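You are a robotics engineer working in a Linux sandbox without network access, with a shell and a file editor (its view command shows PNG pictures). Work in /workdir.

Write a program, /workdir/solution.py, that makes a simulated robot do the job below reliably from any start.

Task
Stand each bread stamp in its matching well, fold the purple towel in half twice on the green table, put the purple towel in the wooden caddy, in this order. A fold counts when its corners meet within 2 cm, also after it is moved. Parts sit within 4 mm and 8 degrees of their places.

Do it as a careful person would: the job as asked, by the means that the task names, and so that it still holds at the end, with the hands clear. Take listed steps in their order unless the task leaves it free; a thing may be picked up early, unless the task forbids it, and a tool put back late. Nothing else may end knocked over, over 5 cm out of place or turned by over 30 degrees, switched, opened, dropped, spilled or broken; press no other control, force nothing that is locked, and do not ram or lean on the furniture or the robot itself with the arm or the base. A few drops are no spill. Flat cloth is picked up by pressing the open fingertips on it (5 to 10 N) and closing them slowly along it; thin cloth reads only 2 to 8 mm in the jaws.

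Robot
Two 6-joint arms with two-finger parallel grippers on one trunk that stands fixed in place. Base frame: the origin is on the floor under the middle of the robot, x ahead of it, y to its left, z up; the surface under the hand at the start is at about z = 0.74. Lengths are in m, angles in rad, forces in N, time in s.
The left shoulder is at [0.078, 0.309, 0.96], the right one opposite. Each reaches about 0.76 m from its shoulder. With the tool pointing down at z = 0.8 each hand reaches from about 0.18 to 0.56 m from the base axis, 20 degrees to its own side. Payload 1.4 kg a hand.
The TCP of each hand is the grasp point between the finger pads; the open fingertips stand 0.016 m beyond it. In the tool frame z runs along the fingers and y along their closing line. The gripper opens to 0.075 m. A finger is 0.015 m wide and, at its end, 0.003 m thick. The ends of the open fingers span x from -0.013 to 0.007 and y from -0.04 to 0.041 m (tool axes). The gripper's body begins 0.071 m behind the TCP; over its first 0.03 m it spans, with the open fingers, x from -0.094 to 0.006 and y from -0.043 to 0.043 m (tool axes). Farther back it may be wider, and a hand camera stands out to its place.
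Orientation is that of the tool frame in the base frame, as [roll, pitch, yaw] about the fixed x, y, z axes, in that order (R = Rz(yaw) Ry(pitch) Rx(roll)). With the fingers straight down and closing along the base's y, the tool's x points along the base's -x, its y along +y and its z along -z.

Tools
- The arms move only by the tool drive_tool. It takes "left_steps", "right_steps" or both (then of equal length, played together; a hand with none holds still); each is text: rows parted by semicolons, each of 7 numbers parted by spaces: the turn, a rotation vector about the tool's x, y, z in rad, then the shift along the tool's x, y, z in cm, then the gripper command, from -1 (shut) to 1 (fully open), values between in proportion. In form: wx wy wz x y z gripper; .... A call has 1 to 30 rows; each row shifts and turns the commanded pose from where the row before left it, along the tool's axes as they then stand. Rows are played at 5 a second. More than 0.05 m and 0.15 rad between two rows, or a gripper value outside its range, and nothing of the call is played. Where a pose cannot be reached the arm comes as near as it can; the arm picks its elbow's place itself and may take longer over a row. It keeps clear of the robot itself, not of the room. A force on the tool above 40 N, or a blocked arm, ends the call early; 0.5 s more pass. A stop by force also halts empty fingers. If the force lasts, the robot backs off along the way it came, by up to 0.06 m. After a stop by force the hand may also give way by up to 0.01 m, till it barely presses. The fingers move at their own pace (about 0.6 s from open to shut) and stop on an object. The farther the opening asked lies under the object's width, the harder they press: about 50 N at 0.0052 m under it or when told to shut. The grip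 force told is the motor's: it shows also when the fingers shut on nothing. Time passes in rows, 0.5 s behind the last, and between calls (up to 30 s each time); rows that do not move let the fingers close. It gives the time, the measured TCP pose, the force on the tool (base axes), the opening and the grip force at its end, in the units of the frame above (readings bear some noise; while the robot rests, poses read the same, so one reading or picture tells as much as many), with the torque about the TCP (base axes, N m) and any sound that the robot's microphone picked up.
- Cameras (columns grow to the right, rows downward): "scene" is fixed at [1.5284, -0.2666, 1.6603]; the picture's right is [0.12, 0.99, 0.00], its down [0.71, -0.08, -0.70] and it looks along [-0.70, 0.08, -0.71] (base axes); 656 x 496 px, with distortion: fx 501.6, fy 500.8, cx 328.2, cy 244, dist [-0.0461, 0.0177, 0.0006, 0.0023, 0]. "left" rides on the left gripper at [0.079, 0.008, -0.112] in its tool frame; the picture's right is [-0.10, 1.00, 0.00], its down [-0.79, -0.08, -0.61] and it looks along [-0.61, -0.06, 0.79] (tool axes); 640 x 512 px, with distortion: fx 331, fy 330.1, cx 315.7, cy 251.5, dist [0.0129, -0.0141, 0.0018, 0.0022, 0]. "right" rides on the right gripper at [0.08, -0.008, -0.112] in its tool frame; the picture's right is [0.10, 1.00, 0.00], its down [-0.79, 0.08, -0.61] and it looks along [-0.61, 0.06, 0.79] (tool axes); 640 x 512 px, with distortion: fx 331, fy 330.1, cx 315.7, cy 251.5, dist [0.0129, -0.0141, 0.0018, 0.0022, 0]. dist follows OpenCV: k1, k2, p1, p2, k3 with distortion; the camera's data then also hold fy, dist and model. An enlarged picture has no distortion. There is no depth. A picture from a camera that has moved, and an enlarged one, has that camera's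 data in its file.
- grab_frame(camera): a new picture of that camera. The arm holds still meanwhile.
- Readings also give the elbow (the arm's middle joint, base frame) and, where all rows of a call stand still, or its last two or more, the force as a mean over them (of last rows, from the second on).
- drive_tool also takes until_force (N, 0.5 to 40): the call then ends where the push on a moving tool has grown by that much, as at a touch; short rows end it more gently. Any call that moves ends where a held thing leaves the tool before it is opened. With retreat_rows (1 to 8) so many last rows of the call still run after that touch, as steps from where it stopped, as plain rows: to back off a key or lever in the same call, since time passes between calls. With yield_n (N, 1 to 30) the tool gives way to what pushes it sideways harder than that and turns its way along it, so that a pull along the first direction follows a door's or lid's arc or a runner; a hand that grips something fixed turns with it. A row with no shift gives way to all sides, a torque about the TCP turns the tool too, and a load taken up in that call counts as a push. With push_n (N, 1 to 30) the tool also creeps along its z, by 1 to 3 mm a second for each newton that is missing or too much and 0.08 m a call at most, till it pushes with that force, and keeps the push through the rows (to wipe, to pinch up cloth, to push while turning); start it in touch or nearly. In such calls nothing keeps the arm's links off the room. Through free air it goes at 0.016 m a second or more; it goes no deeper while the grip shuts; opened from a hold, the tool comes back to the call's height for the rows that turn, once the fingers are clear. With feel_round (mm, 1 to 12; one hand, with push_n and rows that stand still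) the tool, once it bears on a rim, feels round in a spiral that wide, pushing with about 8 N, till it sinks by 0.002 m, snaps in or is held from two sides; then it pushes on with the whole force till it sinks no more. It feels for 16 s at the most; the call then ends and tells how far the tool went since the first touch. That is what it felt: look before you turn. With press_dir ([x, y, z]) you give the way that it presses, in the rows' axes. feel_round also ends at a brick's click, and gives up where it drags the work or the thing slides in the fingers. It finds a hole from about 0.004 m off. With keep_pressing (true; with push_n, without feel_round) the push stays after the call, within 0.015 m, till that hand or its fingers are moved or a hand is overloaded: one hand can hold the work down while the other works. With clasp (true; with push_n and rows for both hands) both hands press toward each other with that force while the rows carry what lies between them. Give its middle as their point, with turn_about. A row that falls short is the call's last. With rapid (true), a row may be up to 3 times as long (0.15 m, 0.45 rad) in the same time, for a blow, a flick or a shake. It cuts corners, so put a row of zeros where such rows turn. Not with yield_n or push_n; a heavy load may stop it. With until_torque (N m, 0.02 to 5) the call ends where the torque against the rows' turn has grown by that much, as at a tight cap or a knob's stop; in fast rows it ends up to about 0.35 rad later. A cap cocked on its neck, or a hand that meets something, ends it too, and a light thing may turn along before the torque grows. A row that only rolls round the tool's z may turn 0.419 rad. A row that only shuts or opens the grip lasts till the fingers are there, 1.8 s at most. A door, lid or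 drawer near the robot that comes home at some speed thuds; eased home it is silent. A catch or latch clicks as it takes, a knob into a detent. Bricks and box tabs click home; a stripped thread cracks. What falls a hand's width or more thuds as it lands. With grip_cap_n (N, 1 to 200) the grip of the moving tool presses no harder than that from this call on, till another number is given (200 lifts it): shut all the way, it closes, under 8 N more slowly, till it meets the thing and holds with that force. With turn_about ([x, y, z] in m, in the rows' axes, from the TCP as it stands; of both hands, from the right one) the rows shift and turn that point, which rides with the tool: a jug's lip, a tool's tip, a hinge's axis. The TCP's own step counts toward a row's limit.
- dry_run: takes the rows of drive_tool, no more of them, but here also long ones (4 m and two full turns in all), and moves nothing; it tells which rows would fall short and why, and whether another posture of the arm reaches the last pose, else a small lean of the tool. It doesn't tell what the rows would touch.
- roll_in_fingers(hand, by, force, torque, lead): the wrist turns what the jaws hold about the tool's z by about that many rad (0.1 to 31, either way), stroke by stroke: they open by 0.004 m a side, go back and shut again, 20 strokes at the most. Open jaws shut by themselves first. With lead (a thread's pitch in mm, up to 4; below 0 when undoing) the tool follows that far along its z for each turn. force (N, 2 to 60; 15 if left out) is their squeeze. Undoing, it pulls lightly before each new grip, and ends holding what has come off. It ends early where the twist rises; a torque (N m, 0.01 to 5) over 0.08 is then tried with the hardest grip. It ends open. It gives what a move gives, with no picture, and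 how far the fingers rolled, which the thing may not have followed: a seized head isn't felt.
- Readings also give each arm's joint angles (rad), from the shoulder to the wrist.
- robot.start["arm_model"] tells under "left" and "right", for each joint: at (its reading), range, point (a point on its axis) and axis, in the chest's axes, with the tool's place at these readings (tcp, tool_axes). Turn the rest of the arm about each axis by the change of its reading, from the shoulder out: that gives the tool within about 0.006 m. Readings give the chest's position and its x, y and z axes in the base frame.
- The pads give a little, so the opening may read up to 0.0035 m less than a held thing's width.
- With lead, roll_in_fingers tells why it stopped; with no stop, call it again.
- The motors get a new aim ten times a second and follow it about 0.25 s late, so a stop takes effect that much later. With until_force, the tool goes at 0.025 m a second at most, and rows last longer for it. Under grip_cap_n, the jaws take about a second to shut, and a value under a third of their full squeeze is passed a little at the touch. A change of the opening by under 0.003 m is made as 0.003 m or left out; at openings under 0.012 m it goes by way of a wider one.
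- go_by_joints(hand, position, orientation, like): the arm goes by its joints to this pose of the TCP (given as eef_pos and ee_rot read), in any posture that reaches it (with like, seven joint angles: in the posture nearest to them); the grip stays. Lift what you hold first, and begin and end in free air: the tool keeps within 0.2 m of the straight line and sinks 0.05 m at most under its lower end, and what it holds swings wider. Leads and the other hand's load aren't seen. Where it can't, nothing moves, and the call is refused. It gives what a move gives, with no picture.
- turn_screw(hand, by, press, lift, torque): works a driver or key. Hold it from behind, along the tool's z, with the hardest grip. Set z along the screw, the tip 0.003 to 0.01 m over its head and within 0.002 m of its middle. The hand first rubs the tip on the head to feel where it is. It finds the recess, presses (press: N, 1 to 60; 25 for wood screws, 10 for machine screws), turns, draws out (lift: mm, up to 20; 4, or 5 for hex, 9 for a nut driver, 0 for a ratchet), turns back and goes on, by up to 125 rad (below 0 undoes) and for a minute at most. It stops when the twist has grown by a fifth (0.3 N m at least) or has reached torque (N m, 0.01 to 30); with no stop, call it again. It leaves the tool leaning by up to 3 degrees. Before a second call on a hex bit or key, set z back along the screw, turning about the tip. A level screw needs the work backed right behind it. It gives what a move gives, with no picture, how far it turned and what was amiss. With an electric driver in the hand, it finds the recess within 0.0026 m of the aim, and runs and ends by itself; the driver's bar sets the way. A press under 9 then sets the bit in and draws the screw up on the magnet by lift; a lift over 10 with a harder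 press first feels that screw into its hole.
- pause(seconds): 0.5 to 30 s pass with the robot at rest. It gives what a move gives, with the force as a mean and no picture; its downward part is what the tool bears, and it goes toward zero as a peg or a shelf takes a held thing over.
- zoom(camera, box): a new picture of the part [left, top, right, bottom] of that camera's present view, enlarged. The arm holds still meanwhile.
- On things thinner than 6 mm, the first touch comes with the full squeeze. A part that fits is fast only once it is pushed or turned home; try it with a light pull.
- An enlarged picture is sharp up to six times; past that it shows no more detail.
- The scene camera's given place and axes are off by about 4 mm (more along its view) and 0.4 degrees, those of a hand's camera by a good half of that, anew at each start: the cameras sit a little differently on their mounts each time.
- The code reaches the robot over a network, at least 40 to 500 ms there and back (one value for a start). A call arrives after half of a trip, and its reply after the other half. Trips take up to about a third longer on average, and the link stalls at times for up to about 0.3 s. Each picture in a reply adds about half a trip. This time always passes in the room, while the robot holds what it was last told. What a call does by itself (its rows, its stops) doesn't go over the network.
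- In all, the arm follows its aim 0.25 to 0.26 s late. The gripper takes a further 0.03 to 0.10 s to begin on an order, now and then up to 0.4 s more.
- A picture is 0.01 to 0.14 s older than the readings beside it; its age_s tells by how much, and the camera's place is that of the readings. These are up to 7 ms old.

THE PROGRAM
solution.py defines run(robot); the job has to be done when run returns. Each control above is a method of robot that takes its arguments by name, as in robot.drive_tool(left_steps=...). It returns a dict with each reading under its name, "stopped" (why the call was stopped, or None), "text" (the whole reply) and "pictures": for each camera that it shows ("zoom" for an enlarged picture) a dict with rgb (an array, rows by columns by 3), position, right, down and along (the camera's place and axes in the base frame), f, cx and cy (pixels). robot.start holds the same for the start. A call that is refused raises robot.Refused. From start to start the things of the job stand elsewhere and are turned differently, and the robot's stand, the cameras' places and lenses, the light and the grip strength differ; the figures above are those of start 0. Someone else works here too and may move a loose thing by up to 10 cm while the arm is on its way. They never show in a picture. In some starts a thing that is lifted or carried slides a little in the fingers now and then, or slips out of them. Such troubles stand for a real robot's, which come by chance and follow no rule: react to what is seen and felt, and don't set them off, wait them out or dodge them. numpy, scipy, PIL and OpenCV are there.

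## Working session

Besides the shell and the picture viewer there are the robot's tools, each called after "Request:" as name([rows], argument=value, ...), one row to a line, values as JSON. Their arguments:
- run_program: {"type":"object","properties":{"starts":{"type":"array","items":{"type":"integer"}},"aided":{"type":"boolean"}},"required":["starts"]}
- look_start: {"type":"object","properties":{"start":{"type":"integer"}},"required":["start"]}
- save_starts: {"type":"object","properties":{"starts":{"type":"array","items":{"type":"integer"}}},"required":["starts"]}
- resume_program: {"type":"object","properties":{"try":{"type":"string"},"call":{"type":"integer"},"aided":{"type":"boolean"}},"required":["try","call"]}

Start 0 reads:
clock: 0.0
left_eef_pos: [0.2748, 0.4417, 0.9585]
left_ee_rot: [3.133, -0.014, 3.14]
left_force: [0.2, -0.1, 0.5]
left_ft_torque: [-0.02, 0.05, 0.0]
left_width: 0.075
left_grip_force: 0.2
left_joint angles: [-0.492, 0.099, 0.0, 1.808, 1.243, 1.585, -0.494]
left_elbow: [0.1009, 0.322, 1.2229]
right_eef_pos: [0.2887, -0.1685, 1.0013]
right_ee_rot: [3.133, 0.002, 3.14]
right_force: [-0.6, 0.3, -0.1]
right_ft_torque: [-0.01, 0.01, -0.02]
right_width: 0.075
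right_grip_force: 0.1
right_joint angles: [0.445, 0.112, 0.0, 1.621, 1.401, 1.564, 0.447]
right_elbow: [0.105, -0.2791, 1.2219]
chest position: [-0.0001, 0.0002, 0.9599]
chest axes: [[1.0, 0.0, 0.0], [0.0, 1.0, 0.0], [0.0, 0.0, 1.0]]
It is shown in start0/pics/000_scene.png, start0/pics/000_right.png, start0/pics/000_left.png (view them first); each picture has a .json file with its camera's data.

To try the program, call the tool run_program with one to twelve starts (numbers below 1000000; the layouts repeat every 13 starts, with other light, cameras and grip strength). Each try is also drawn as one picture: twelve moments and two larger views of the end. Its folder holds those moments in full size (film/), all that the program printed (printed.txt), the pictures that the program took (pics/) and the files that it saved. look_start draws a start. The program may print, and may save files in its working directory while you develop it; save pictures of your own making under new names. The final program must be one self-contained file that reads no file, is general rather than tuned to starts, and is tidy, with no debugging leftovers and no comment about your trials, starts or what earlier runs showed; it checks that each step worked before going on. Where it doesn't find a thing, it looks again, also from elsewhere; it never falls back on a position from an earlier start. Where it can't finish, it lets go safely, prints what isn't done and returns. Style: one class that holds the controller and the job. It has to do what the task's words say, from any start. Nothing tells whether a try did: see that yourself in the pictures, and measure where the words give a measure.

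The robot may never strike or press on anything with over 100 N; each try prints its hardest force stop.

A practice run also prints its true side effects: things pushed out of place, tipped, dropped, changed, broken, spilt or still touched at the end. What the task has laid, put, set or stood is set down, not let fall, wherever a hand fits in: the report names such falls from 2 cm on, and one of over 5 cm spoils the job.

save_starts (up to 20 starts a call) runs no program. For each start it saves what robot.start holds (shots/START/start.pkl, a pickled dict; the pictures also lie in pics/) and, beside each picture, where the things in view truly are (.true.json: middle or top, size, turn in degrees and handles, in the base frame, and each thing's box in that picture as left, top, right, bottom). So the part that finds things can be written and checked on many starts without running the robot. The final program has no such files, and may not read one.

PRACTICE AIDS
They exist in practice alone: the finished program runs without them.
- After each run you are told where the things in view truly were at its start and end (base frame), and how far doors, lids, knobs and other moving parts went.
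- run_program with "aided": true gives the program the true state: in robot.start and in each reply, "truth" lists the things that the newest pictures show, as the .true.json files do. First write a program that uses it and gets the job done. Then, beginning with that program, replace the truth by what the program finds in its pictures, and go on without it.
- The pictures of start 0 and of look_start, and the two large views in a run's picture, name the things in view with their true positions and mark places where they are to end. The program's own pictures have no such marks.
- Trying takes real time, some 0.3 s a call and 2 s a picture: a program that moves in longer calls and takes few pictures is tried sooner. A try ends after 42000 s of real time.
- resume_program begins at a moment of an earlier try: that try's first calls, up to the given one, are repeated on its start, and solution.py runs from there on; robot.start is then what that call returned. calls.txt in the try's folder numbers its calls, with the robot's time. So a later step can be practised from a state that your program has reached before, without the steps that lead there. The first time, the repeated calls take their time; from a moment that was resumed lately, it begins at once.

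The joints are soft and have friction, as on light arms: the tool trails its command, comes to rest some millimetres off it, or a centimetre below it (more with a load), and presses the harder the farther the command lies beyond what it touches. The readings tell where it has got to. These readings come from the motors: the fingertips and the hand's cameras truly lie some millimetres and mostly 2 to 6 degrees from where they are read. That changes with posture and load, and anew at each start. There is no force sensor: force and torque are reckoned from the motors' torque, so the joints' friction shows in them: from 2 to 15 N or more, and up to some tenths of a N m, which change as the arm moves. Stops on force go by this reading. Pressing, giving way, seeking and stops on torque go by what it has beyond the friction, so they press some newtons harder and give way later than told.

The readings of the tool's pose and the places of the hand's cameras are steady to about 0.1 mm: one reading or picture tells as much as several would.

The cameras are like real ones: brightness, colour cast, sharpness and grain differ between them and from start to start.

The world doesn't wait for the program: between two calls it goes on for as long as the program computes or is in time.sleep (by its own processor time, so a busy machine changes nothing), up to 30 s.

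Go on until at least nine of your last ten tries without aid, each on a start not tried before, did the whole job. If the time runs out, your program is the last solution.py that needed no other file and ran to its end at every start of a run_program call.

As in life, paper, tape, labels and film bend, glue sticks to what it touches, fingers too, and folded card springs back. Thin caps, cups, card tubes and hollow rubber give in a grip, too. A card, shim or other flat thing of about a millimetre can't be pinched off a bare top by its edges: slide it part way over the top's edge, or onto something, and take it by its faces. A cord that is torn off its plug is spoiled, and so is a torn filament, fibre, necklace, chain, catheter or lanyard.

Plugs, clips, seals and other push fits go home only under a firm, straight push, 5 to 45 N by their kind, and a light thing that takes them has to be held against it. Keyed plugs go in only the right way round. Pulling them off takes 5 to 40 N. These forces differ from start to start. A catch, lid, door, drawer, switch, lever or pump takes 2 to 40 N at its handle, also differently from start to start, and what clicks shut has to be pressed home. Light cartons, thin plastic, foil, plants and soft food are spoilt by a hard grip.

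```bash
cd /workdir; ls -laR . | head -50; cat start0/pics/*.json; nproc; free -g; python -V; pip list 2>/dev/null | head -50
```

```text
.:
total 16
drwxr-xr-x  4 agent agent 4096 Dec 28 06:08 .
drwxr-xr-x 22 root  root  4096 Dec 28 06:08 ..
drwxr-xr-x  2 agent agent 4096 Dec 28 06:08 pics
drwxr-xr-x  3 agent agent 4096 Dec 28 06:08 start0

./pics:
total 8
drwxr-xr-x 2 agent agent 4096 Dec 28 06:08 .
drwxr-xr-x 4 agent agent 4096 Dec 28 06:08 ..

./start0:
total 12
drwxr-xr-x 3 agent agent 4096 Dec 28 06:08 .
drwxr-xr-x 4 agent agent 4096 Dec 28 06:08 ..
drwxr-xr-x 2 agent agent 4096 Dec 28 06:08 pics

./start0/pics:
total 1380
drwxr-xr-x 2 agent agent   4096 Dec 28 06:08 .
drwxr-xr-x 3 agent agent   4096 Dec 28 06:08 ..
-rw-r--r-- 1 agent agent    275 Jan  1  1970 000_left.json
-rw-r--r-- 1 agent agent 410992 Jan  1  1970 000_left.png
-rw-r--r-- 1 agent agent    277 Jan  1  1970 000_right.json
-rw-r--r-- 1 agent agent 470788 Jan  1  1970 000_right.png
-rw-r--r-- 1 agent agent    275 Jan  1  1970 000_scene.json
-rw-r--r-- 1 agent agent 505548 Jan  1  1970 000_scene.png
{"position": [0.1971, 0.4486, 1.0711], "right": [0.0998, 0.995, 0.0067], "down": [0.7967, -0.0839, 0.5986], "along": [0.5961, -0.0545, -0.801], "f": 331.0, "cx": 315.7, "cy": 251.5, "fy": 330.1, "dist": [0.0129, -0.0141, 0.0018, 0.0022, 0], "model": "radial", "age_s": 0.039}{"position": [0.2082, -0.1772, 1.1127], "right": [-0.0962, 0.9954, 0.0087], "down": [0.7864, 0.0705, 0.6137], "along": [0.6102, 0.0658, -0.7895], "f": 331.0, "cx": 315.7, "cy": 251.5, "fy": 330.1, "dist": [0.0129, -0.0141, 0.0018, 0.0022, 0], "model": "radial", "age_s": 0.033}{"position": [1.5284, -0.2666, 1.6603], "right": [0.1193, 0.9929, 0.0], "down": [0.7054, -0.0848, -0.7038], "along": [-0.6987, 0.084, -0.7104], "f": 501.6, "cx":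 328.2, "cy": 244.0, "fy": 500.8, "dist": [-0.0461, 0.0177, 0.0006, 0.0023, 0], "model": "radial", "age_s": 0.067}2
               total        used        free      shared  buff/cache   available
Mem:               3           0           3           0           0           3
Swap:              0           0           0
Python 3.13.15
```

View /workdir/start0/pics/000_scene.png

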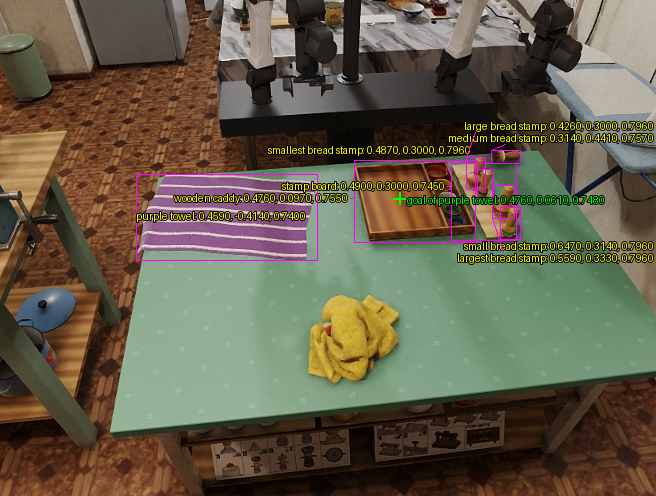

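View /workdir/start0/pics/000_left.png

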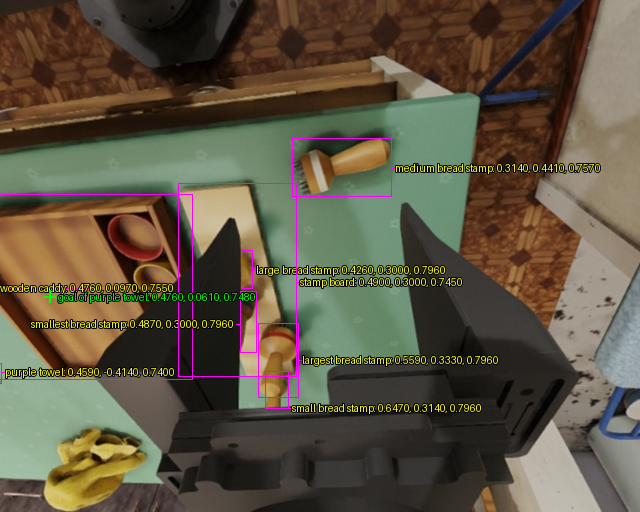

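View /workdir/start0/pics/000_right.png

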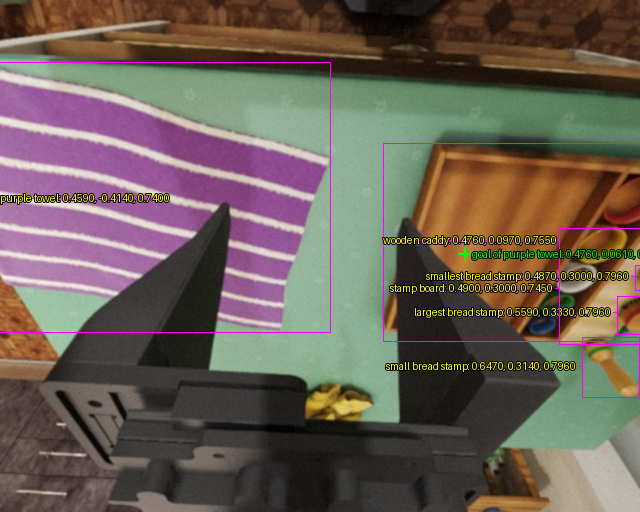

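Request:
save_starts(starts=[0,1,2,3,4,5,6,7,8,9,10,11,12,13,14,15,16,17,18,19])

```text
shots/0: start.pkl, pics/000_scene.true.json, pics/000_right.true.json, pics/000_left.true.json
shots/1: start.pkl, pics/000_scene.true.json, pics/000_right.true.json, pics/000_left.true.json
shots/2: start.pkl, pics/000_scene.true.json, pics/000_right.true.json, pics/000_left.true.json
shots/3: start.pkl, pics/000_scene.true.json, pics/000_right.true.json, pics/000_left.true.json
shots/4: start.pkl, pics/000_scene.true.json, pics/000_right.true.json, pics/000_left.true.json
shots/5: start.pkl, pics/000_scene.true.json, pics/000_right.true.json, pics/000_left.true.json
shots/6: start.pkl, pics/000_scene.true.json, pics/000_right.true.json, pics/000_left.true.json
shots/7: start.pkl, pics/000_scene.true.json, pics/000_right.true.json, pics/000_left.true.json
shots/8: start.pkl, pics/000_scene.true.json, pics/000_right.true.json, pics/000_left.true.json
shots/9: start.pkl, pics/000_scene.true.json, pics/000_right.true.json, pics/000_left.true.json
shots/10: start.pkl, pics/000_scene.true.json, pics/000_right.true.json, pics/000_left.true.json
shots/11: start.pkl, pics/000_scene.true.json, pics/000_right.true.json, pics/000_left.true.json
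shots/12: start.pkl, pics/000_scene.true.json, pics/000_right.true.json, pics/000_left.true.json
shots/13: start.pkl, pics/000_scene.true.json, pics/000_right.true.json, pics/000_left.true.json
shots/14: start.pkl, pics/000_scene.true.json, pics/000_right.true.json, pics/000_left.true.json
shots/15: start.pkl, pics/000_scene.true.json, pics/000_right.true.json, pics/000_left.true.json
shots/16: start.pkl, pics/000_scene.true.json, pics/000_right.true.json, pics/000_left.true.json
shots/17: start.pkl, pics/000_scene.true.json, pics/000_right.true.json, pics/000_left.true.json
shots/18: start.pkl, pics/000_scene.true.json, pics/000_right.true.json, pics/000_left.true.json
shots/19: start.pkl, pics/000_scene.true.json, pics/000_right.true.json, pics/000_left.true.json
```

```bash
cd /workdir; ls -la shots/0 shots/0/pics; cat shots/0/pics/000_scene.true.json; echo; python -c "
import pickle,pprint
d=pickle.load(open('shots/0/start.pkl','rb'))
for k,v in d.items():
    if k=='pictures':
        for c,p in v.items(): print(c,{kk:(vv.shape if kk=='rgb' else vv) for kk,vv in p.items()})
    else: print(k, repr(v))
"; python -c "import cv2,scipy,numpy,PIL;print(cv2.__version__,scipy.__version__,numpy.__version__,PIL.__version__)"; python -c "import matplotlib"; python -c "import sklearn"; python -c "import torch"; python -c "import mujoco"; which gcc g++ cc
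```

```text
shots/0:
total 2892
drwxr-xr-x  3 agent agent    4096 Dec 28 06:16 .
drwxr-xr-x 22 agent agent    4096 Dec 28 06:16 ..
drwxr-xr-x  2 agent agent    4096 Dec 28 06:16 pics
-rw-r--r--  1 agent agent 2947146 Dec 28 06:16 start.pkl

shots/0/pics:
total 1416
drwxr-xr-x 2 agent agent   4096 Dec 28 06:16 .
drwxr-xr-x 3 agent agent   4096 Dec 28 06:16 ..
-rw-r--r-- 1 agent agent    275 Jan  1  1970 000_left.json
-rw-r--r-- 1 agent agent 415502 Jan  1  1970 000_left.png
-rw-r--r-- 1 agent agent   1770 Jan  1  1970 000_left.true.json
-rw-r--r-- 1 agent agent    277 Jan  1  1970 000_right.json
-rw-r--r-- 1 agent agent 491284 Jan  1  1970 000_right.png
-rw-r--r-- 1 agent agent   1713 Jan  1  1970 000_right.true.json
-rw-r--r-- 1 agent agent    275 Jan  1  1970 000_scene.json
-rw-r--r-- 1 agent agent 506896 Jan  1  1970 000_scene.png
-rw-r--r-- 1 agent agent   1772 Jan  1  1970 000_scene.true.json
{"time_s": 0.0, "things": [{"name": "wooden caddy", "centre": [0.476, 0.097, 0.755], "size": [0.28, 0.29, 0.03], "yaw": 89.0, "tilt": 0, "foot_top_z": [0.74, 0.77], "box": [354, 160, 475, 242]}, {"name": "smallest bread stamp", "centre": [0.487, 0.3, 0.796], "size": [0.028, 0.028, 0.092], "yaw": 90.0, "tilt": 0, "foot_top_z": [0.75, 0.842], "box": [477, 169, 493, 199]}, {"name": "small bread stamp", "centre": [0.647, 0.314, 0.796], "size": [0.034, 0.034, 0.092], "yaw": 8.0, "tilt": 0, "foot_top_z": [0.75, 0.842], "box": [500, 207, 520, 239]}, {"name": "medium bread stamp", "centre": [0.314, 0.441, 0.757], "size": [0.04, 0.04, 0.092], "yaw": -160.0, "tilt": 97, "foot_top_z": [0.724, 0.79], "box": [491, 150, 520, 163]}, {"name": "large bread stamp", "centre": [0.426, 0.3, 0.796], "size": [0.047, 0.047, 0.092], "yaw": 90.0, "tilt": 0, "foot_top_z": [0.75, 0.842], "box": [466, 157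, 485, 188]}, {"name": "largest bread stamp", "centre": [0.559, 0.333, 0.796], "size": [0.054, 0.054, 0.092], "yaw": -11.0, "tilt": 0, "foot_top_z": [0.75, 0.842], "box": [492, 185, 514, 218]}, {"name": "purple towel", "centre": [0.459, -0.414, 0.74], "corners": [[0.262, -0.606, 0.741], [0.573, -0.655, 0.715], [0.664, -0.215, 0.741], [0.353, -0.155, 0.742]], "top_z": 0.744, "own_corners": [[0.664, -0.215, 0.741], [0.353, -0.155, 0.742], [0.262, -0.606, 0.741], [0.573, -0.655, 0.715]], "lies_open": 1.0, "box": [136, 174, 317, 260]}, {"name": "green table", "top": [0.67, -0.03, 0.74], "size": [1.18, 0.78], "yaw": 90.0}, {"name": "wooden caddy", "top": [0.476, 0.061, 0.748], "size": [0.192, 0.276], "yaw": 89.0}, {"name": "stamp board", "centre": [0.49, 0.3, 0.745], "size": [0.08, 0.32, 0.01], "yaw": 90.0, "tilt": 0, "foot_top_z": [0.74, 0.75], "box": [451, 163, 516, 240]}]}
stopped None
text 'clock: 0.0\nleft_eef_pos: [0.2748, 0.4417, 0.9585]\nleft_ee_rot: [3.133, -0.014, 3.14]\nleft_force: [0.2, -0.1, 0.5]\nleft_ft_torque: [-0.02, 0.05, 0.0]\nleft_width: 0.075\nleft_grip_force: 0.2\nleft_joint angles: [-0.492, 0.099, 0.0, 1.808, 1.243, 1.585, -0.494]\nleft_elbow: [0.1009, 0.322, 1.2229]\nright_eef_pos: [0.2887, -0.1685, 1.0013]\nright_ee_rot: [3.133, 0.002, 3.14]\nright_force: [-0.6, 0.3, -0.1]\nright_ft_torque: [-0.01, 0.01, -0.02]\nright_width: 0.075\nright_grip_force: 0.1\nright_joint angles: [0.445, 0.112, 0.0, 1.621, 1.401, 1.564, 0.447]\nright_elbow: [0.105, -0.2791, 1.2219]\nchest position: [-0.0001, 0.0002, 0.9599]\nchest axes: [[1.0, 0.0, 0.0], [0.0, 1.0, 0.0], [0.0, 0.0, 1.0]]'
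clock 0.0
left_eef_pos [0.2748, 0.4417, 0.9585]
left_ee_rot [3.133, -0.014, 3.14]
left_force [0.2, -0.1, 0.5]
left_ft_torque [-0.02, 0.05, 0.0]
left_width 0.075
left_grip_force 0.2
left_joint angles [-0.492, 0.099, 0.0, 1.808, 1.243, 1.585, -0.494]
left_elbow [0.1009, 0.322, 1.2229]
right_eef_pos [0.2887, -0.1685, 1.0013]
right_ee_rot [3.133, 0.002, 3.14]
right_force [-0.6, 0.3, -0.1]
right_ft_torque [-0.01, 0.01, -0.02]
right_width 0.075
right_grip_force 0.1
right_joint angles [0.445, 0.112, 0.0, 1.621, 1.401, 1.564, 0.447]
right_elbow [0.105, -0.2791, 1.2219]
chest position [-0.0001, 0.0002, 0.9599]
chest axes [[1.0, 0.0, 0.0], [0.0, 1.0, 0.0], [0.0, 0.0, 1.0]]
scene {'position': array([ 1.5284, -0.2666,  1.6603]), 'right': array([0.1193, 0.9929, 0.    ]), 'down': array([ 0.7054, -0.0848, -0.7038]), 'along': array([-0.6987,  0.084 , -0.7104]), 'f': 501.6, 'cx': 328.2, 'cy': 244.0, 'fy': 500.8, 'dist': array([-0.0461,  0.0177,  0.0006,  0.0023,  0.    ]), 'model': 'radial', 'age_s': 0.067, 'rgb': (496, 656, 3)}
right {'position': array([ 0.2082, -0.1772,  1.1127]), 'right': array([-0.0962,  0.9954,  0.0087]), 'down': array([0.7864, 0.0705, 0.6137]), 'along': array([ 0.6102,  0.0658, -0.7895]), 'f': 331.0, 'cx': 315.7, 'cy': 251.5, 'fy': 330.1, 'dist': array([ 0.0129, -0.0141,  0.0018,  0.0022,  0.    ]), 'model': 'radial', 'age_s': 0.033, 'rgb': (512, 640, 3)}
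left {'position': array([0.1971, 0.4486, 1.0711]), 'right': array([0.0998, 0.995 , 0.0067]), 'down': array([ 0.7967, -0.0839,  0.5986]), 'along': array([ 0.5961, -0.0545, -0.801 ]), 'f': 331.0, 'cx': 315.7, 'cy': 251.5, 'fy': 330.1, 'dist': array([ 0.0129, -0.0141,  0.0018,  0.0022,  0.    ]), 'model': 'radial', 'age_s': 0.039, 'rgb': (512, 640, 3)}
arm_model {'left': {'at': [-0.49201, 0.09931, 0.0, 1.80886, 1.24215, 1.58528, -0.49445], 'range': [[-2.58309, 3.01942], [-1.53589, 2.05949], [0.0, 0.0], [0.03491, 3.05433], [-1.53589, 1.53589], [0.03491, 3.10669], [-2.05949, 2.05949]], 'point': [[0.06, 0.3, -0.0409], [0.0776, 0.3094, 0.0], [0.0776, 0.3094, 0.0], [0.1007, 0.3218, 0.2627], [0.322, 0.4404, 0.2382], [0.3562, 0.4588, 0.1639], [0.3209, 0.4404, 0.1289]], 'axis': [[0.0, 0.0, -1.0], [-0.4724, 0.8814, 0.0], [0.0, 0.0, 0.0], [-0.4724, 0.8814, 0.0], [-0.4724, 0.8814, 0.0], [0.8813, 0.4724, -0.0088], [0.0146, -0.0087, 0.9999]], 'slides': [False, False, False, False, False, False, False], 'tcp': [0.275, 0.4417, -0.0014], 'tool_axes': [[-0.9999, 0.0024, 0.0147], [0.0025, 1.0, 0.0086], [-0.0146, 0.0087, -0.9999]]}, 'right': {'at': [0.44523, 0.11257, 0.0, 1.62211, 1.4008, 1.56329, 0.44698], 'range': [[-2.58309, 3.01942], [-1.53589, 2.05949], [0.0, 0.0], [0.03491, 3.05433], [-1.53589, 1.53589], [0.03491, 3.10669], [-2.05949, 2.05949]], 'point': [[0.06, -0.3, -0.0409], [0.078, -0.2914, 0.0], [0.078, -0.2914, 0.0], [0.1048, -0.2786, 0.2623], [0.3318, -0.1703, 0.2816], [0.3678, -0.1531, 0.2078], [0.3323, -0.1698, 0.1723]], 'axis': [[0.0, 0.0, 1.0], [-0.4307, 0.9025, 0.0], [0.0, 0.0, 0.0], [-0.4307, 0.9025, 0.0], [-0.4307, 0.9025, 0.0], [-0.9025, -0.4307, -0.0062], [0.0024, 0.0094, -1.0]], 'slides': [False, False, False, False, False, False, False], 'tcp': [0.2886, -0.1685, 0.0412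], 'tool_axes': [[-1.0, 0.0018, -0.0024], [0.0017, 1.0, 0.0094], [0.0024, 0.0094, -1.0]]}}
4.12.0 1.16.1 2.3.5 12.3.0Traceback (most recent call last):
  File "<string>", line 1, in <module>
    import matplotlib
ModuleNotFoundError: No module named 'matplotlib'
Traceback (most recent call last):
  File "<string>", line 1, in <module>
    import sklearn
ModuleNotFoundError: No module named 'sklearn'
Traceback (most recent call last):
  File "<string>", line 1, in <module>
    import torch
ModuleNotFoundError: No module named 'torch'
which: no gcc in (/usr/local/sbin:/usr/local/bin:/usr/sbin:/usr/bin:/sbin:/bin)
which: no g++ in (/usr/local/sbin:/usr/local/bin:/usr/sbin:/usr/bin:/sbin:/bin)
which: no cc in (/usr/local/sbin:/usr/local/bin:/usr/sbin:/usr/bin:/sbin:/bin)
```

```bash
cd /workdir; python -c "
import json
for s in range(20):
    print('=== start',s)
    t=json.load(open(f'shots/{s}/pics/000_scene.true.json'))
    for th in t['things']:
        print('  ',{k:v for k,v in th.items() if k not in ('box','own_corners')})
" | cut -c1-260 | head -170
mkdir -p v; python -c "
import cv2,numpy as np
for g in range(4):
    ims=[cv2.imread(f'shots/{s}/pics/000_scene.png') for s in range(g*4,g*4+4)]
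    cv2.imwrite(f'v/sc{g}.png',np.vstack([np.hstack(ims[:2]),np.hstack(ims[2:])]))
"
```

```text
=== start 0
   {'name': 'wooden caddy', 'centre': [0.476, 0.097, 0.755], 'size': [0.28, 0.29, 0.03], 'yaw': 89.0, 'tilt': 0, 'foot_top_z': [0.74, 0.77]}
   {'name': 'smallest bread stamp', 'centre': [0.487, 0.3, 0.796], 'size': [0.028, 0.028, 0.092], 'yaw': 90.0, 'tilt': 0, 'foot_top_z': [0.75, 0.842]}
   {'name': 'small bread stamp', 'centre': [0.647, 0.314, 0.796], 'size': [0.034, 0.034, 0.092], 'yaw': 8.0, 'tilt': 0, 'foot_top_z': [0.75, 0.842]}
   {'name': 'medium bread stamp', 'centre': [0.314, 0.441, 0.757], 'size': [0.04, 0.04, 0.092], 'yaw': -160.0, 'tilt': 97, 'foot_top_z': [0.724, 0.79]}
   {'name': 'large bread stamp', 'centre': [0.426, 0.3, 0.796], 'size': [0.047, 0.047, 0.092], 'yaw': 90.0, 'tilt': 0, 'foot_top_z': [0.75, 0.842]}
   {'name': 'largest bread stamp', 'centre': [0.559, 0.333, 0.796], 'size': [0.054, 0.054, 0.092], 'yaw': -11.0, 'tilt': 0, 'foot_top_z': [0.75, 0.842]}
   {'name': 'purple towel', 'centre': [0.459, -0.414, 0.74], 'corners': [[0.262, -0.606, 0.741], [0.573, -0.655, 0.715], [0.664, -0.215, 0.741], [0.353, -0.155, 0.742]], 'top_z': 0.744, 'lies_open': 1.0}
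   {'name': 'green table', 'top': [0.67, -0.03, 0.74], 'size': [1.18, 0.78], 'yaw': 90.0}
   {'name': 'wooden caddy', 'top': [0.476, 0.061, 0.748], 'size': [0.192, 0.276], 'yaw': 89.0}
   {'name': 'stamp board', 'centre': [0.49, 0.3, 0.745], 'size': [0.08, 0.32, 0.01], 'yaw': 90.0, 'tilt': 0, 'foot_top_z': [0.74, 0.75]}
=== start 1
   {'name': 'wooden caddy', 'centre': [0.47, 0.19, 0.755], 'size': [0.28, 0.29, 0.03], 'yaw': 90.0, 'tilt': 0, 'foot_top_z': [0.74, 0.77]}
   {'name': 'smallest bread stamp', 'centre': [0.485, 0.365, 0.796], 'size': [0.028, 0.028, 0.092], 'yaw': 10.0, 'tilt': 0, 'foot_top_z': [0.75, 0.842]}
   {'name': 'small bread stamp', 'centre': [0.645, 0.518, 0.755], 'size': [0.034, 0.034, 0.092], 'yaw': 162.0, 'tilt': 94, 'foot_top_z': [0.732, 0.778]}
   {'name': 'medium bread stamp', 'centre': [0.356, 0.4, 0.796], 'size': [0.04, 0.04, 0.092], 'yaw': 90.0, 'tilt': 0, 'foot_top_z': [0.75, 0.842]}
   {'name': 'large bread stamp', 'centre': [0.46, 0.422, 0.796], 'size': [0.047, 0.047, 0.092], 'yaw': 12.0, 'tilt': 0, 'foot_top_z': [0.75, 0.842]}
   {'name': 'largest bread stamp', 'centre': [0.56, 0.421, 0.796], 'size': [0.054, 0.054, 0.092], 'yaw': -45.0, 'tilt': 0, 'foot_top_z': [0.75, 0.842]}
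   {'name': 'purple towel', 'centre': [0.446, -0.283, 0.741], 'corners': [[0.278, -0.057, 0.742], [0.301, -0.518, 0.741], [0.618, -0.5, 0.741], [0.595, -0.039, 0.741]], 'top_z': 0.742, 'lies_open': 1.0}
   {'name': 'green table', 'top': [0.67, 0.07, 0.74], 'size': [1.18, 0.78], 'yaw': 90.0}
   {'name': 'wooden caddy', 'top': [0.47, 0.154, 0.748], 'size': [0.192, 0.276], 'yaw': 90.0}
   {'name': 'stamp board', 'centre': [0.49, 0.4, 0.745], 'size': [0.08, 0.32, 0.01], 'yaw': 90.0, 'tilt': 0, 'foot_top_z': [0.74, 0.75]}
=== start 2
   {'name': 'wooden caddy', 'centre': [0.47, 0.19, 0.755], 'size': [0.28, 0.29, 0.03], 'yaw': 90.0, 'tilt': 0, 'foot_top_z': [0.74, 0.77]}
   {'name': 'smallest bread stamp', 'centre': [0.493, 0.374, 0.796], 'size': [0.028, 0.028, 0.092], 'yaw': -91.0, 'tilt': 0, 'foot_top_z': [0.75, 0.842]}
   {'name': 'small bread stamp', 'centre': [0.628, 0.4, 0.796], 'size': [0.034, 0.034, 0.092], 'yaw': 91.0, 'tilt': 0, 'foot_top_z': [0.75, 0.842]}
   {'name': 'medium bread stamp', 'centre': [0.335, 0.413, 0.796], 'size': [0.04, 0.04, 0.092], 'yaw': -56.0, 'tilt': 0, 'foot_top_z': [0.75, 0.842]}
   {'name': 'large bread stamp', 'centre': [0.475, 0.545, 0.759], 'size': [0.047, 0.047, 0.092], 'yaw': 2.0, 'tilt': 100, 'foot_top_z': [0.724, 0.794]}
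   {'name': 'largest bread stamp', 'centre': [0.557, 0.398, 0.796], 'size': [0.054, 0.054, 0.092], 'yaw': 91.0, 'tilt': 0, 'foot_top_z': [0.75, 0.842]}
   {'name': 'purple towel', 'centre': [0.407, -0.353, 0.736], 'corners': [[0.233, -0.527, 0.713], [0.545, -0.536, 0.723], [0.596, -0.141, 0.741], [0.281, -0.103, 0.742]], 'top_z': 0.744, 'lies_open': 0.93}
   {'name': 'green table', 'top': [0.67, 0.07, 0.74], 'size': [1.18, 0.78], 'yaw': 90.0}
   {'name': 'wooden caddy', 'top': [0.47, 0.154, 0.748], 'size': [0.192, 0.276], 'yaw': 90.0}
   {'name': 'stamp board', 'centre': [0.493, 0.397, 0.745], 'size': [0.08, 0.32, 0.01], 'yaw': 91.0, 'tilt': 0, 'foot_top_z': [0.74, 0.75]}
   {'name': 'iron heat dial', 'centre': [0.43, 0.965, 0.938], 'handles': [[0.43, 0.965, 0.939]], 'moves': 'turns', 'axis': [0.0, 0.0, -1.0], 'pivot': [0.43, 0.965, 0.933], 'now': 0.0, 'shut_open': [0.0, 270.0]}
   {'name': 'iron', 'centre': [0.43, 0.95, 0.935], 'size': [0.28, 0.115, 0.151], 'yaw': 90.0, 'tilt': 0, 'foot_top_z': [0.859, 1.011], 'handles': [[0.43, 0.96, 0.988]]}
   {'name': 'creased white napkin', 'centre': [0.128, 0.951, 0.86], 'corners': [[-0.018, 1.083, 0.86], [-0.021, 0.821, 0.86], [0.282, 0.813, 0.86], [0.285, 1.075, 0.86]], 'top_z': 0.861, 'lies_open': 1.0}
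=== start 3
   {'name': 'wooden caddy', 'centre': [0.52, 0.24, 0.755], 'size': [0.28, 0.29, 0.03], 'yaw': 90.0, 'tilt': 0, 'foot_top_z': [0.74, 0.77]}
   {'name': 'smallest bread stamp', 'centre': [0.529, 0.481, 0.796], 'size': [0.028, 0.028, 0.092], 'yaw': -83.0, 'tilt': 0, 'foot_top_z': [0.75, 0.842]}
   {'name': 'small bread stamp', 'centre': [0.684, 0.419, 0.796], 'size': [0.034, 0.034, 0.092], 'yaw': -176.0, 'tilt': 0, 'foot_top_z': [0.75, 0.842]}
   {'name': 'medium bread stamp', 'centre': [0.406, 0.456, 0.796], 'size': [0.04, 0.04, 0.092], 'yaw': 90.0, 'tilt': 0, 'foot_top_z': [0.75, 0.842]}
   {'name': 'large bread stamp', 'centre': [0.476, 0.455, 0.796], 'size': [0.047, 0.047, 0.092], 'yaw': 90.0, 'tilt': 0, 'foot_top_z': [0.75, 0.842]}
   {'name': 'largest bread stamp', 'centre': [0.604, 0.455, 0.796], 'size': [0.054, 0.054, 0.092], 'yaw': 90.0, 'tilt': 0, 'foot_top_z': [0.75, 0.842]}
   {'name': 'purple towel', 'centre': [0.464, -0.297, 0.737], 'corners': [[0.288, -0.501, 0.713], [0.596, -0.493, 0.711], [0.656, -0.088, 0.741], [0.342, -0.045, 0.742]], 'top_z': 0.745, 'lies_open': 0.95}
   {'name': 'green table', 'top': [0.72, 0.12, 0.74], 'size': [1.18, 0.78], 'yaw': 90.0}
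   {'name': 'wooden caddy', 'top': [0.52, 0.204, 0.748], 'size': [0.192, 0.276], 'yaw': 90.0}
   {'name': 'stamp board', 'centre': [0.54, 0.455, 0.745], 'size': [0.08, 0.32, 0.01], 'yaw': 90.0, 'tilt': 0, 'foot_top_z': [0.74, 0.75]}
=== start 4
   {'name': 'wooden caddy', 'centre': [0.47, 0.19, 0.755], 'size': [0.28, 0.29, 0.03], 'yaw': 90.0, 'tilt': 0, 'foot_top_z': [0.74, 0.77]}
   {'name': 'smallest bread stamp', 'centre': [0.479, 0.393, 0.796], 'size': [0.028, 0.028, 0.092], 'yaw': 92.0, 'tilt': 0, 'foot_top_z': [0.75, 0.842]}
   {'name': 'small bread stamp', 'centre': [0.612, 0.427, 0.796], 'size': [0.034, 0.034, 0.092], 'yaw': 101.0, 'tilt': 0, 'foot_top_z': [0.75, 0.842]}
   {'name': 'medium bread stamp', 'centre': [0.342, 0.416, 0.796], 'size': [0.04, 0.04, 0.092], 'yaw': -164.0, 'tilt': 0, 'foot_top_z': [0.75, 0.842]}
   {'name': 'large bread stamp', 'centre': [0.418, 0.391, 0.796], 'size': [0.047, 0.047, 0.092], 'yaw': 92.0, 'tilt': 0, 'foot_top_z': [0.75, 0.842]}
   {'name': 'largest bread stamp', 'centre': [0.546, 0.395, 0.796], 'size': [0.054, 0.054, 0.092], 'yaw': 92.0, 'tilt': 0, 'foot_top_z': [0.75, 0.842]}
   {'name': 'purple towel', 'centre': [0.457, -0.304, 0.741], 'corners': [[0.278, -0.513, 0.741], [0.593, -0.546, 0.74], [0.643, -0.087, 0.741], [0.329, -0.055, 0.742]], 'top_z': 0.742, 'lies_open': 1.0}
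   {'name': 'green table', 'top': [0.67, 0.07, 0.74], 'size': [1.18, 0.78], 'yaw': 90.0}
   {'name': 'wooden caddy', 'top': [0.47, 0.154, 0.748], 'size': [0.192, 0.276], 'yaw': 90.0}
   {'name': 'stamp board', 'centre': [0.482, 0.393, 0.745], 'size': [0.08, 0.32, 0.01], 'yaw': 92.0, 'tilt': 0, 'foot_top_z': [0.74, 0.75]}
=== start 5
   {'name': 'wooden caddy', 'centre': [0.52, 0.24, 0.755], 'size': [0.28, 0.29, 0.03], 'yaw': 90.0, 'tilt': 0, 'foot_top_z': [0.74, 0.77]}
   {'name': 'smallest bread stamp', 'centre': [0.541, 0.426, 0.796], 'size': [0.028, 0.028, 0.092], 'yaw': -157.0, 'tilt': 0, 'foot_top_z': [0.75, 0.842]}
   {'name': 'small bread stamp', 'centre': [0.774, 0.491, 0.755], 'size': [0.034, 0.034, 0.092], 'yaw': -108.0, 'tilt': 94, 'foot_top_z': [0.732, 0.778]}
   {'name': 'medium bread stamp', 'centre': [0.383, 0.438, 0.796], 'size': [0.04, 0.04, 0.092], 'yaw': 47.0, 'tilt': 0, 'foot_top_z': [0.75, 0.842]}
   {'name': 'large bread stamp', 'centre': [0.475, 0.438, 0.796], 'size': [0.047, 0.047, 0.092], 'yaw': -77.0, 'tilt': 0, 'foot_top_z': [0.75, 0.842]}
   {'name': 'largest bread stamp', 'centre': [0.6, 0.453, 0.796], 'size': [0.054, 0.054, 0.092], 'yaw': 92.0, 'tilt': 0, 'foot_top_z': [0.75, 0.842]}
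   {'name': 'purple towel', 'centre': [0.511, -0.275, 0.74], 'corners': [[0.361, -0.037, 0.742], [0.35, -0.497, 0.734], [0.667, -0.501, 0.73], [0.678, -0.043, 0.741]], 'top_z': 0.744, 'lies_open': 1.0}
   {'name': 'green table', 'top': [0.72, 0.12, 0.74], 'size': [1.18, 0.78], 'yaw': 90.0}
   {'name': 'wooden caddy', 'top': [0.52, 0.204, 0.748], 'size': [0.192, 0.276], 'yaw': 90.0}
   {'name': 'stamp board', 'centre': [0.536, 0.451, 0.745], 'size': [0.08, 0.32, 0.01], 'yaw': 92.0, 'tilt': 0, 'foot_top_z': [0.74, 0.75]}
=== start 6
   {'name': 'wooden caddy', 'centre': [0.47, 0.14, 0.755], 'size': [0.28, 0.29, 0.03], 'yaw': 90.0, 'tilt': 0, 'foot_top_z': [0.74, 0.77]}
   {'name': 'smallest bread stamp', 'centre': [0.487, 0.35, 0.796], 'size': [0.028, 0.028, 0.092], 'yaw': 90.0, 'tilt': 0, 'foot_top_z': [0.75, 0.842]}
   {'name': 'small bread stamp', 'centre': [0.73, 0.277, 0.756], 'size': [0.034, 0.034, 0.092], 'yaw': -111.0, 'tilt': 94, 'foot_top_z': [0.728, 0.783]}
   {'name': 'medium bread stamp', 'centre': [0.34, 0.487, 0.757], 'size': [0.04, 0.04, 0.092], 'yaw': -13.0, 'tilt': 97, 'foot_top_z': [0.724, 0.79]}
   {'name': 'large bread stamp', 'centre': [0.426, 0.35, 0.796], 'size': [0.047, 0.047, 0.092], 'yaw': 90.0, 'tilt': 0, 'foot_top_z': [0.75, 0.842]}
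   {'name': 'largest bread stamp', 'centre': [0.586, 0.412, 0.791], 'size': [0.054, 0.054, 0.092], 'yaw': -72.0, 'tilt': 17, 'foot_top_z': [0.738, 0.845]}
   {'name': 'purple towel', 'centre': [0.465, -0.375, 0.74], 'corners': [[0.259, -0.558, 0.741], [0.576, -0.591, 0.724], [0.679, -0.186, 0.741], [0.371, -0.11, 0.742]], 'top_z': 0.744, 'lies_open': 1.0}
   {'name': 'green table', 'top': [0.67, 0.02, 0.74], 'size': [1.18, 0.78], 'yaw': 90.0}
   {'name': 'wooden caddy', 'top': [0.47, 0.104, 0.748], 'size': [0.192, 0.276], 'yaw': 90.0}
   {'name': 'stamp board', 'centre': [0.49, 0.35, 0.745], 'size': [0.08, 0.32, 0.01], 'yaw': 90.0, 'tilt': 0, 'foot_top_z': [0.74, 0.75]}
=== start 7
   {'name': 'wooden caddy', 'centre': [0.471, 0.199, 0.755], 'size': [0.28, 0.29, 0.03], 'yaw': 89.0, 'tilt': 0, 'foot_top_z': [0.74, 0.77]}
   {'name': 'smallest bread stamp', 'centre': [0.487, 0.4, 0.796], 'size': [0.028, 0.028, 0.092], 'yaw': 90.0, 'tilt': 0, 'foot_top_z': [0.75, 0.842]}
   {'name': 'small bread stamp', 'centre': [0.663, 0.519, 0.755], 'size': [0.034, 0.034, 0.092], 'yaw': -4.0, 'tilt': 94, 'foot_top_z': [0.732, 0.778]}
   {'name': 'medium bread stamp', 'centre': [0.356, 0.4, 0.796], 'size': [0.04, 0.04, 0.092], 'yaw': 90.0, 'tilt': 0, 'foot_top_z': [0.75, 0.842]}
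   {'name': 'large bread stamp', 'centre': [0.426, 0.4, 0.796], 'size': [0.047, 0.047, 0.092], 'yaw': 90.0, 'tilt': 0, 'foot_top_z': [0.75, 0.842]}
   {'name': 'largest bread stamp', 'centre': [0.554, 0.4, 0.796], 'size': [0.054, 0.054, 0.092], 'yaw': 90.0, 'tilt': 0, 'foot_top_z': [0.75, 0.842]}
   {'name': 'purple towel', 'centre': [0.444, -0.341, 0.739], 'corners': [[0.242, -0.151, 0.726], [0.329, -0.544, 0.725], [0.651, -0.525, 0.741], [0.546, -0.075, 0.741]], 'top_z': 0.745, 'lies_open': 0.98}
   {'name': 'green table', 'top': [0.67, 0.07, 0.74], 'size': [1.18, 0.78], 'yaw': 90.0}
   {'name': 'wooden caddy', 'top': [0.47, 0.163, 0.748], 'size': [0.192, 0.276], 'yaw': 89.0}
   {'name': 'stamp board', 'centre': [0.49, 0.4, 0.745], 'size': [0.08, 0.32, 0.01], 'yaw': 90.0, 'tilt': 0, 'foot_top_z': [0.74, 0.75]}
=== start 8
   {'name': 'wooden caddy', 'centre': [0.47, 0.19, 0.755], 'size': [0.28, 0.29, 0.03], 'yaw': 90.0, 'tilt': 0, 'foot_top_z': [0.74, 0.77]}
   {'name': 'smallest bread stamp', 'centre': [0.512, 0.374, 0.796], 'size': [0.028, 0.028, 0.092], 'yaw': 83.0, 'tilt': 0, 'foot_top_z': [0.75, 0.842]}
   {'name': 'small bread stamp', 'centre': [0.646, 0.4, 0.796], 'size': [0.034, 0.034, 0.092], 'yaw': 55.0, 'tilt': 0, 'foot_top_z': [0.75, 0.842]}
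   {'name': 'medium bread stamp', 'centre': [0.35, 0.445, 0.796], 'size': [0.04, 0.04, 0.092], 'yaw': -168.0, 'tilt': 0, 'foot_top_z': [0.75, 0.842]}
   {'name': 'large bread stamp', 'centre': [0.456, 0.434, 0.796], 'size': [0.047, 0.047, 0.092], 'yaw': 77.0, 'tilt': 0, 'foot_top_z': [0.75, 0.842]}
   {'name': 'largest bread stamp', 'centre': [0.564, 0.435, 0.796], 'size': [0.054, 0.054, 0.092], 'yaw': 93.0, 'tilt': 0, 'foot_top_z': [0.75, 0.842]}
   {'name': 'purple towel', 'centre': [0.44, -0.336, 0.739], 'corners': [[0.282, -0.105, 0.742], [0.288, -0.546, 0.711], [0.603, -0.549, 0.717], [0.599, -0.099, 0.741]], 'top_z': 0.744, 'lies_open': 0.99}
   {'name': 'green table', 'top': [0.67, 0.07, 0.74], 'size': [1.18, 0.78], 'yaw': 90.0}
   {'name': 'wooden caddy', 'top': [0.47, 0.154, 0.748], 'size': [0.192, 0.276], 'yaw': 90.0}
   {'name': 'stamp board', 'centre': [0.498, 0.409, 0.745], 'size': [0.08, 0.32, 0.01], 'yaw': 88.0, 'tilt': 0, 'foot_top_z': [0.74, 0.75]}
=== start 9
   {'name': 'wooden caddy', 'centre': [0.52, 0.19, 0.755], 'size': [0.28, 0.29, 0.03], 'yaw': 90.0, 'tilt': 0, 'foot_top_z': [0.74, 0.77]}
   {'name': 'smallest bread stamp', 'centre': [0.471, 0.505, 0.754], 'size': [0.028, 0.028, 0.092], 'yaw': -179.0, 'tilt': 91, 'foot_top_z': [0.734, 0.773]}
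   {'name': 'small bread stamp', 'centre': [0.665, 0.386, 0.796], 'size': [0.034, 0.034, 0.092], 'yaw': -93.0, 'tilt': 0, 'foot_top_z': [0.75, 0.842]}
   {'name': 'medium bread stamp', 'centre': [0.406, 0.4, 0.796], 'size': [0.04, 0.04, 0.092], 'yaw': 90.0, 'tilt': 0, 'foot_top_z': [0.75, 0.842]}
   {'name': 'large bread stamp', 'centre': [0.482, 0.37, 0.796], 'size': [0.047, 0.047, 0.092], 'yaw': 176.0, 'tilt': 0, 'foot_top_z': [0.75, 0.842]}
   {'name': 'largest bread stamp', 'centre': [0.574, 0.397, 0.796], 'size': [0.054, 0.054, 0.092], 'yaw': -87.0, 'tilt': 0, 'foot_top_z': [0.75, 0.842]}
   {'name': 'purple towel', 'centre': [0.511, -0.349, 0.738], 'corners': [[0.321, -0.546, 0.73], [0.643, -0.538, 0.723], [0.709, -0.145, 0.741], [0.397, -0.094, 0.742]], 'top_z': 0.744, 'lies_open': 0.96}
   {'name': 'green table', 'top': [0.72, 0.07, 0.74], 'size': [1.18, 0.78], 'yaw': 90.0}
   {'name': 'wooden caddy', 'top': [0.52, 0.154, 0.748], 'size': [0.192, 0.276], 'yaw': 90.0}
   {'name': 'stamp board', 'centre': [0.54, 0.4, 0.745], 'size': [0.08, 0.32, 0.01], 'yaw': 90.0, 'tilt': 0, 'foot_top_z': [0.74, 0.75]}
=== start 10
   {'name': 'wooden caddy', 'centre': [0.52, 0.19, 0.755], 'size': [0.28, 0.29, 0.03], 'yaw': 90.0, 'tilt': 0, 'foot_top_z': [0.74, 0.77]}
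   {'name': 'smallest bread stamp', 'centre': [0.746, 0.449, 0.754], 'size': [0.028, 0.028, 0.092], 'yaw': -86.0, 'tilt': 91, 'foot_top_z': [0.737, 0.77]}
   {'name': 'small bread stamp', 'centre': [0.683, 0.369, 0.796], 'size': [0.034, 0.034, 0.092], 'yaw': -169.0, 'tilt': 0, 'foot_top_z': [0.75, 0.842]}
   {'name': 'medium bread stamp', 'centre': [0.367, 0.536, 0.757], 'size': [0.04, 0.04, 0.092], 'yaw': -117.0, 'tilt': 97, 'foot_top_z': [0.73, 0.785]}
   {'name': 'large bread stamp', 'centre': [0.476, 0.4, 0.796], 'size': [0.047, 0.047, 0.092], 'yaw': 90.0, 'tilt': 0, 'foot_top_z': [0.75, 0.842]}
   {'name': 'largest bread stamp', 'centre': [0.589, 0.459, 0.792], 'size': [0.054, 0.054, 0.092], 'yaw': 58.0, 'tilt': 22, 'foot_top_z': [0.736, 0.848]}
   {'name': 'purple towel', 'centre': [0.505, -0.321, 0.74], 'corners': [[0.316, -0.112, 0.742], [0.384, -0.554, 0.713], [0.697, -0.521, 0.741], [0.63, -0.064, 0.741]], 'top_z': 0.744, 'lies_open': 1.0}
   {'name': 'green table', 'top': [0.72, 0.07, 0.74], 'size': [1.18, 0.78], 'yaw': 90.0}
   {'name': 'wooden caddy', 'top': [0.52, 0.154, 0.748], 'size': [0.192, 0.276], 'yaw': 90.0}
   {'name': 'stamp board', 'centre': [0.54, 0.4, 0.745], 'size': [0.08, 0.32, 0.01], 'yaw': 90.0, 'tilt': 0, 'foot_top_z': [0.74, 0.75]}
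=== start 11
   {'name': 'wooden caddy', 'centre': [0.52, 0.19, 0.755], 'size': [0.28, 0.29, 0.03], 'yaw': 90.0, 'tilt': 0, 'foot_top_z': [0.74, 0.77]}
   {'name': 'smallest bread stamp', 'centre': [0.531, 0.396, 0.796], 'size': [0.028, 0.028, 0.092], 'yaw': 90.0, 'tilt': 0, 'foot_top_z': [0.75, 0.842]}
   {'name': 'small bread stamp', 'centre': [0.66, 0.511, 0.756], 'size': [0.034, 0.034, 0.092], 'yaw': -175.0, 'tilt': 94, 'foot_top_z': [0.732, 0.779]}
   {'name': 'medium bread stamp', 'centre': [0.385, 0.414, 0.796], 'size': [0.04, 0.04, 0.092], 'yaw': -115.0, 'tilt': 0, 'foot_top_z': [0.75, 0.842]}
   {'name': 'large bread stamp', 'centre': [0.47, 0.396, 0.796], 'size': [0.047, 0.047, 0.092], 'yaw': 90.0, 'tilt': 0, 'foot_top_z': [0.75, 0.842]}
   {'name': 'largest bread stamp', 'centre': [0.593, 0.375, 0.796], 'size': [0.054, 0.054, 0.092], 'yaw': -87.0, 'tilt': 0, 'foot_top_z': [0.75, 0.842]}
   {'name': 'purple towel', 'centre': [0.48, -0.318, 0.74], 'corners': [[0.307, -0.532, 0.741], [0.622, -0.553, 0.73], [0.659, -0.096, 0.741], [0.343, -0.072, 0.742]], 'top_z': 0.744, 'lies_open': 1.0}
   {'name': 'green table', 'top': [0.72, 0.07, 0.74], 'size': [1.18, 0.78], 'yaw': 90.0}
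   {'name': 'wooden caddy', 'top': [0.52, 0.154, 0.748], 'size': [0.192, 0.276], 'yaw': 90.0}
   {'name': 'stamp board', 'centre': [0.534, 0.396, 0.745], 'size': [0.08, 0.32, 0.01], 'yaw': 90.0, 'tilt': 0, 'foot_top_z': [0.74, 0.75]}
=== start 12
   {'name': 'wooden caddy', 'centre': [0.47, 0.14, 0.755], 'size': [0.28, 0.29, 0.03], 'yaw': 90.0, 'tilt': 0, 'foot_top_z': [0.74, 0.77]}
   {'name': 'smallest bread stamp', 'centre': [0.495, 0.346, 0.796], 'size': [0.028, 0.028, 0.092], 'yaw': 87.0, 'tilt': 0, 'foot_top_z': [0.75, 0.842]}
   {'name': 'small bread stamp', 'centre': [0.657, 0.445, 0.755], 'size': [0.034, 0.034, 0.092], 'yaw': -15.0, 'tilt': 94, 'foot_top_z': [0.728, 0.782]}
   {'name': 'medium bread stamp', 'centre': [0.348, 0.49, 0.757], 'size': [0.04, 0.04, 0.092], 'yaw': 4.0, 'tilt': 97, 'foot_top_z': [0.725, 0.79]}
   {'name': 'large bread stamp', 'centre': [0.435, 0.384, 0.796], 'size': [0.047, 0.047, 0.092], 'yaw': 110.0, 'tilt': 0, 'foot_top_z': [0.75, 0.842]}
   {'name': 'largest bread stamp', 'centre': [0.57, 0.37, 0.796], 'size': [0.054, 0.054, 0.092], 'yaw': 2.0, 'tilt': 0, 'foot_top_z': [0.75, 0.842]}
   {'name': 'purple towel', 'centre': [0.466, -0.408, 0.737], 'corners': [[0.269, -0.211, 0.742], [0.339, -0.592, 0.725], [0.666, -0.597, 0.728], [0.58, -0.149, 0.741]], 'top_z': 0.745, 'lies_open': 0.94}
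   {'name': 'green table', 'top': [0.67, 0.02, 0.74], 'size': [1.18, 0.78], 'yaw': 90.0}
   {'name': 'wooden caddy', 'top': [0.47, 0.104, 0.748], 'size': [0.192, 0.276], 'yaw': 90.0}
   {'name': 'stamp board', 'centre': [0.498, 0.346, 0.745], 'size': [0.08, 0.32, 0.01], 'yaw': 87.0, 'tilt': 0, 'foot_top_z': [0.74, 0.75]}
=== start 13
   {'name': 'wooden caddy', 'centre': [0.476, 0.097, 0.755], 'size': [0.28, 0.29, 0.03], 'yaw': 89.0, 'tilt': 0, 'foot_top_z': [0.74, 0.77]}
   {'name': 'smallest bread stamp', 'centre': [0.487, 0.3, 0.796], 'size': [0.028, 0.028, 0.092], 'yaw': 90.0, 'tilt': 0, 'foot_top_z': [0.75, 0.842]}
   {'name': 'small bread stamp', 'centre': [0.647, 0.314, 0.796], 'size': [0.034, 0.034, 0.092], 'yaw': 8.0, 'tilt': 0, 'foot_top_z': [0.75, 0.842]}
   {'name': 'medium bread stamp', 'centre': [0.314, 0.441, 0.757], 'size': [0.04, 0.04, 0.092], 'yaw': -160.0, 'tilt': 97, 'foot_top_z': [0.724, 0.79]}
   {'name': 'large bread stamp', 'centre': [0.426, 0.3, 0.796], 'size': [0.047, 0.047, 0.092], 'yaw': 90.0, 'tilt': 0, 'foot_top_z': [0.75, 0.842]}
   {'name': 'largest bread stamp', 'centre': [0.559, 0.333, 0.796], 'size': [0.054, 0.054, 0.092], 'yaw': -11.0, 'tilt': 0, 'foot_top_z': [0.75, 0.842]}
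   {'name': 'purple towel', 'centre': [0.459, -0.414, 0.74], 'corners': [[0.262, -0.606, 0.741], [0.573, -0.655, 0.715], [0.664, -0.215, 0.741], [0.353, -0.155, 0.742]], 'top_z': 0.744, 'lies_open': 1.0}
   {'name': 'green table', 'top': [0.67, -0.03, 0.74], 'size': [1.18, 0.78], 'yaw': 90.0}
   {'name': 'wooden caddy', 'top': [0.476, 0.061, 0.748], 'size': [0.192, 0.276], 'yaw': 89.0}
   {'name': 'stamp board', 'centre': [0.49, 0.3, 0.745], 'size': [0.08, 0.32, 0.01], 'yaw': 90.0, 'tilt': 0, 'foot_top_z': [0.74, 0.75]}
=== start 14
   {'name': 'wooden caddy', 'centre': [0.47, 0.19, 0.755], 'size': [0.28, 0.29, 0.03], 'yaw': 90.0, 'tilt': 0, 'foot_top_z': [0.74, 0.77]}
   {'name': 'smallest bread stamp', 'centre': [0.485, 0.365, 0.796], 'size': [0.028, 0.028, 0.092], 'yaw': 10.0, 'tilt': 0, 'foot_top_z': [0.75, 0.842]}
   {'name': 'small bread stamp', 'centre': [0.645, 0.518, 0.755], 'size': [0.034, 0.034, 0.092], 'yaw': 162.0, 'tilt': 94, 'foot_top_z': [0.732, 0.778]}
   {'name': 'medium bread stamp', 'centre': [0.356, 0.4, 0.796], 'size': [0.04, 0.04, 0.092], 'yaw': 90.0, 'tilt': 0, 'foot_top_z': [0.75, 0.842]}
   {'name': 'large bread stamp', 'centre': [0.46, 0.422, 0.796], 'size': [0.047, 0.047, 0.092], 'yaw': 12.0, 'tilt': 0, 'foot_top_z': [0.75, 0.842]}
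   {'name': 'largest bread stamp', 'centre': [0.56, 0.421, 0.796], 'size': [0.054, 0.054, 0.092], 'yaw': -45.0, 'tilt': 0, 'foot_top_z': [0.75, 0.842]}
   {'name': 'purple towel', 'centre': [0.446, -0.283, 0.741], 'corners': [[0.278, -0.057, 0.742], [0.301, -0.518, 0.741], [0.618, -0.5, 0.741], [0.595, -0.039, 0.741]], 'top_z': 0.742, 'lies_open': 1.0}
   {'name': 'green table', 'top': [0.67, 0.07, 0.74], 'size': [1.18, 0.78], 'yaw': 90.0}
   {'name': 'wooden caddy', 'top': [0.47, 0.154, 0.748], 'size': [0.192, 0.276], 'yaw': 90.0}
   {'name': 'stamp board', 'centre': [0.49, 0.4, 0.745], 'size': [0.08, 0.32, 0.01], 'yaw': 90.0, 'tilt': 0, 'foot_top_z': [0.74, 0.75]}
=== start 15
   {'name': 'wooden caddy', 'centre': [0.47, 0.19, 0.755], 'size': [0.28, 0.29, 0.03], 'yaw': 90.0, 'tilt': 0, 'foot_top_z': [0.74, 0.77]}
```

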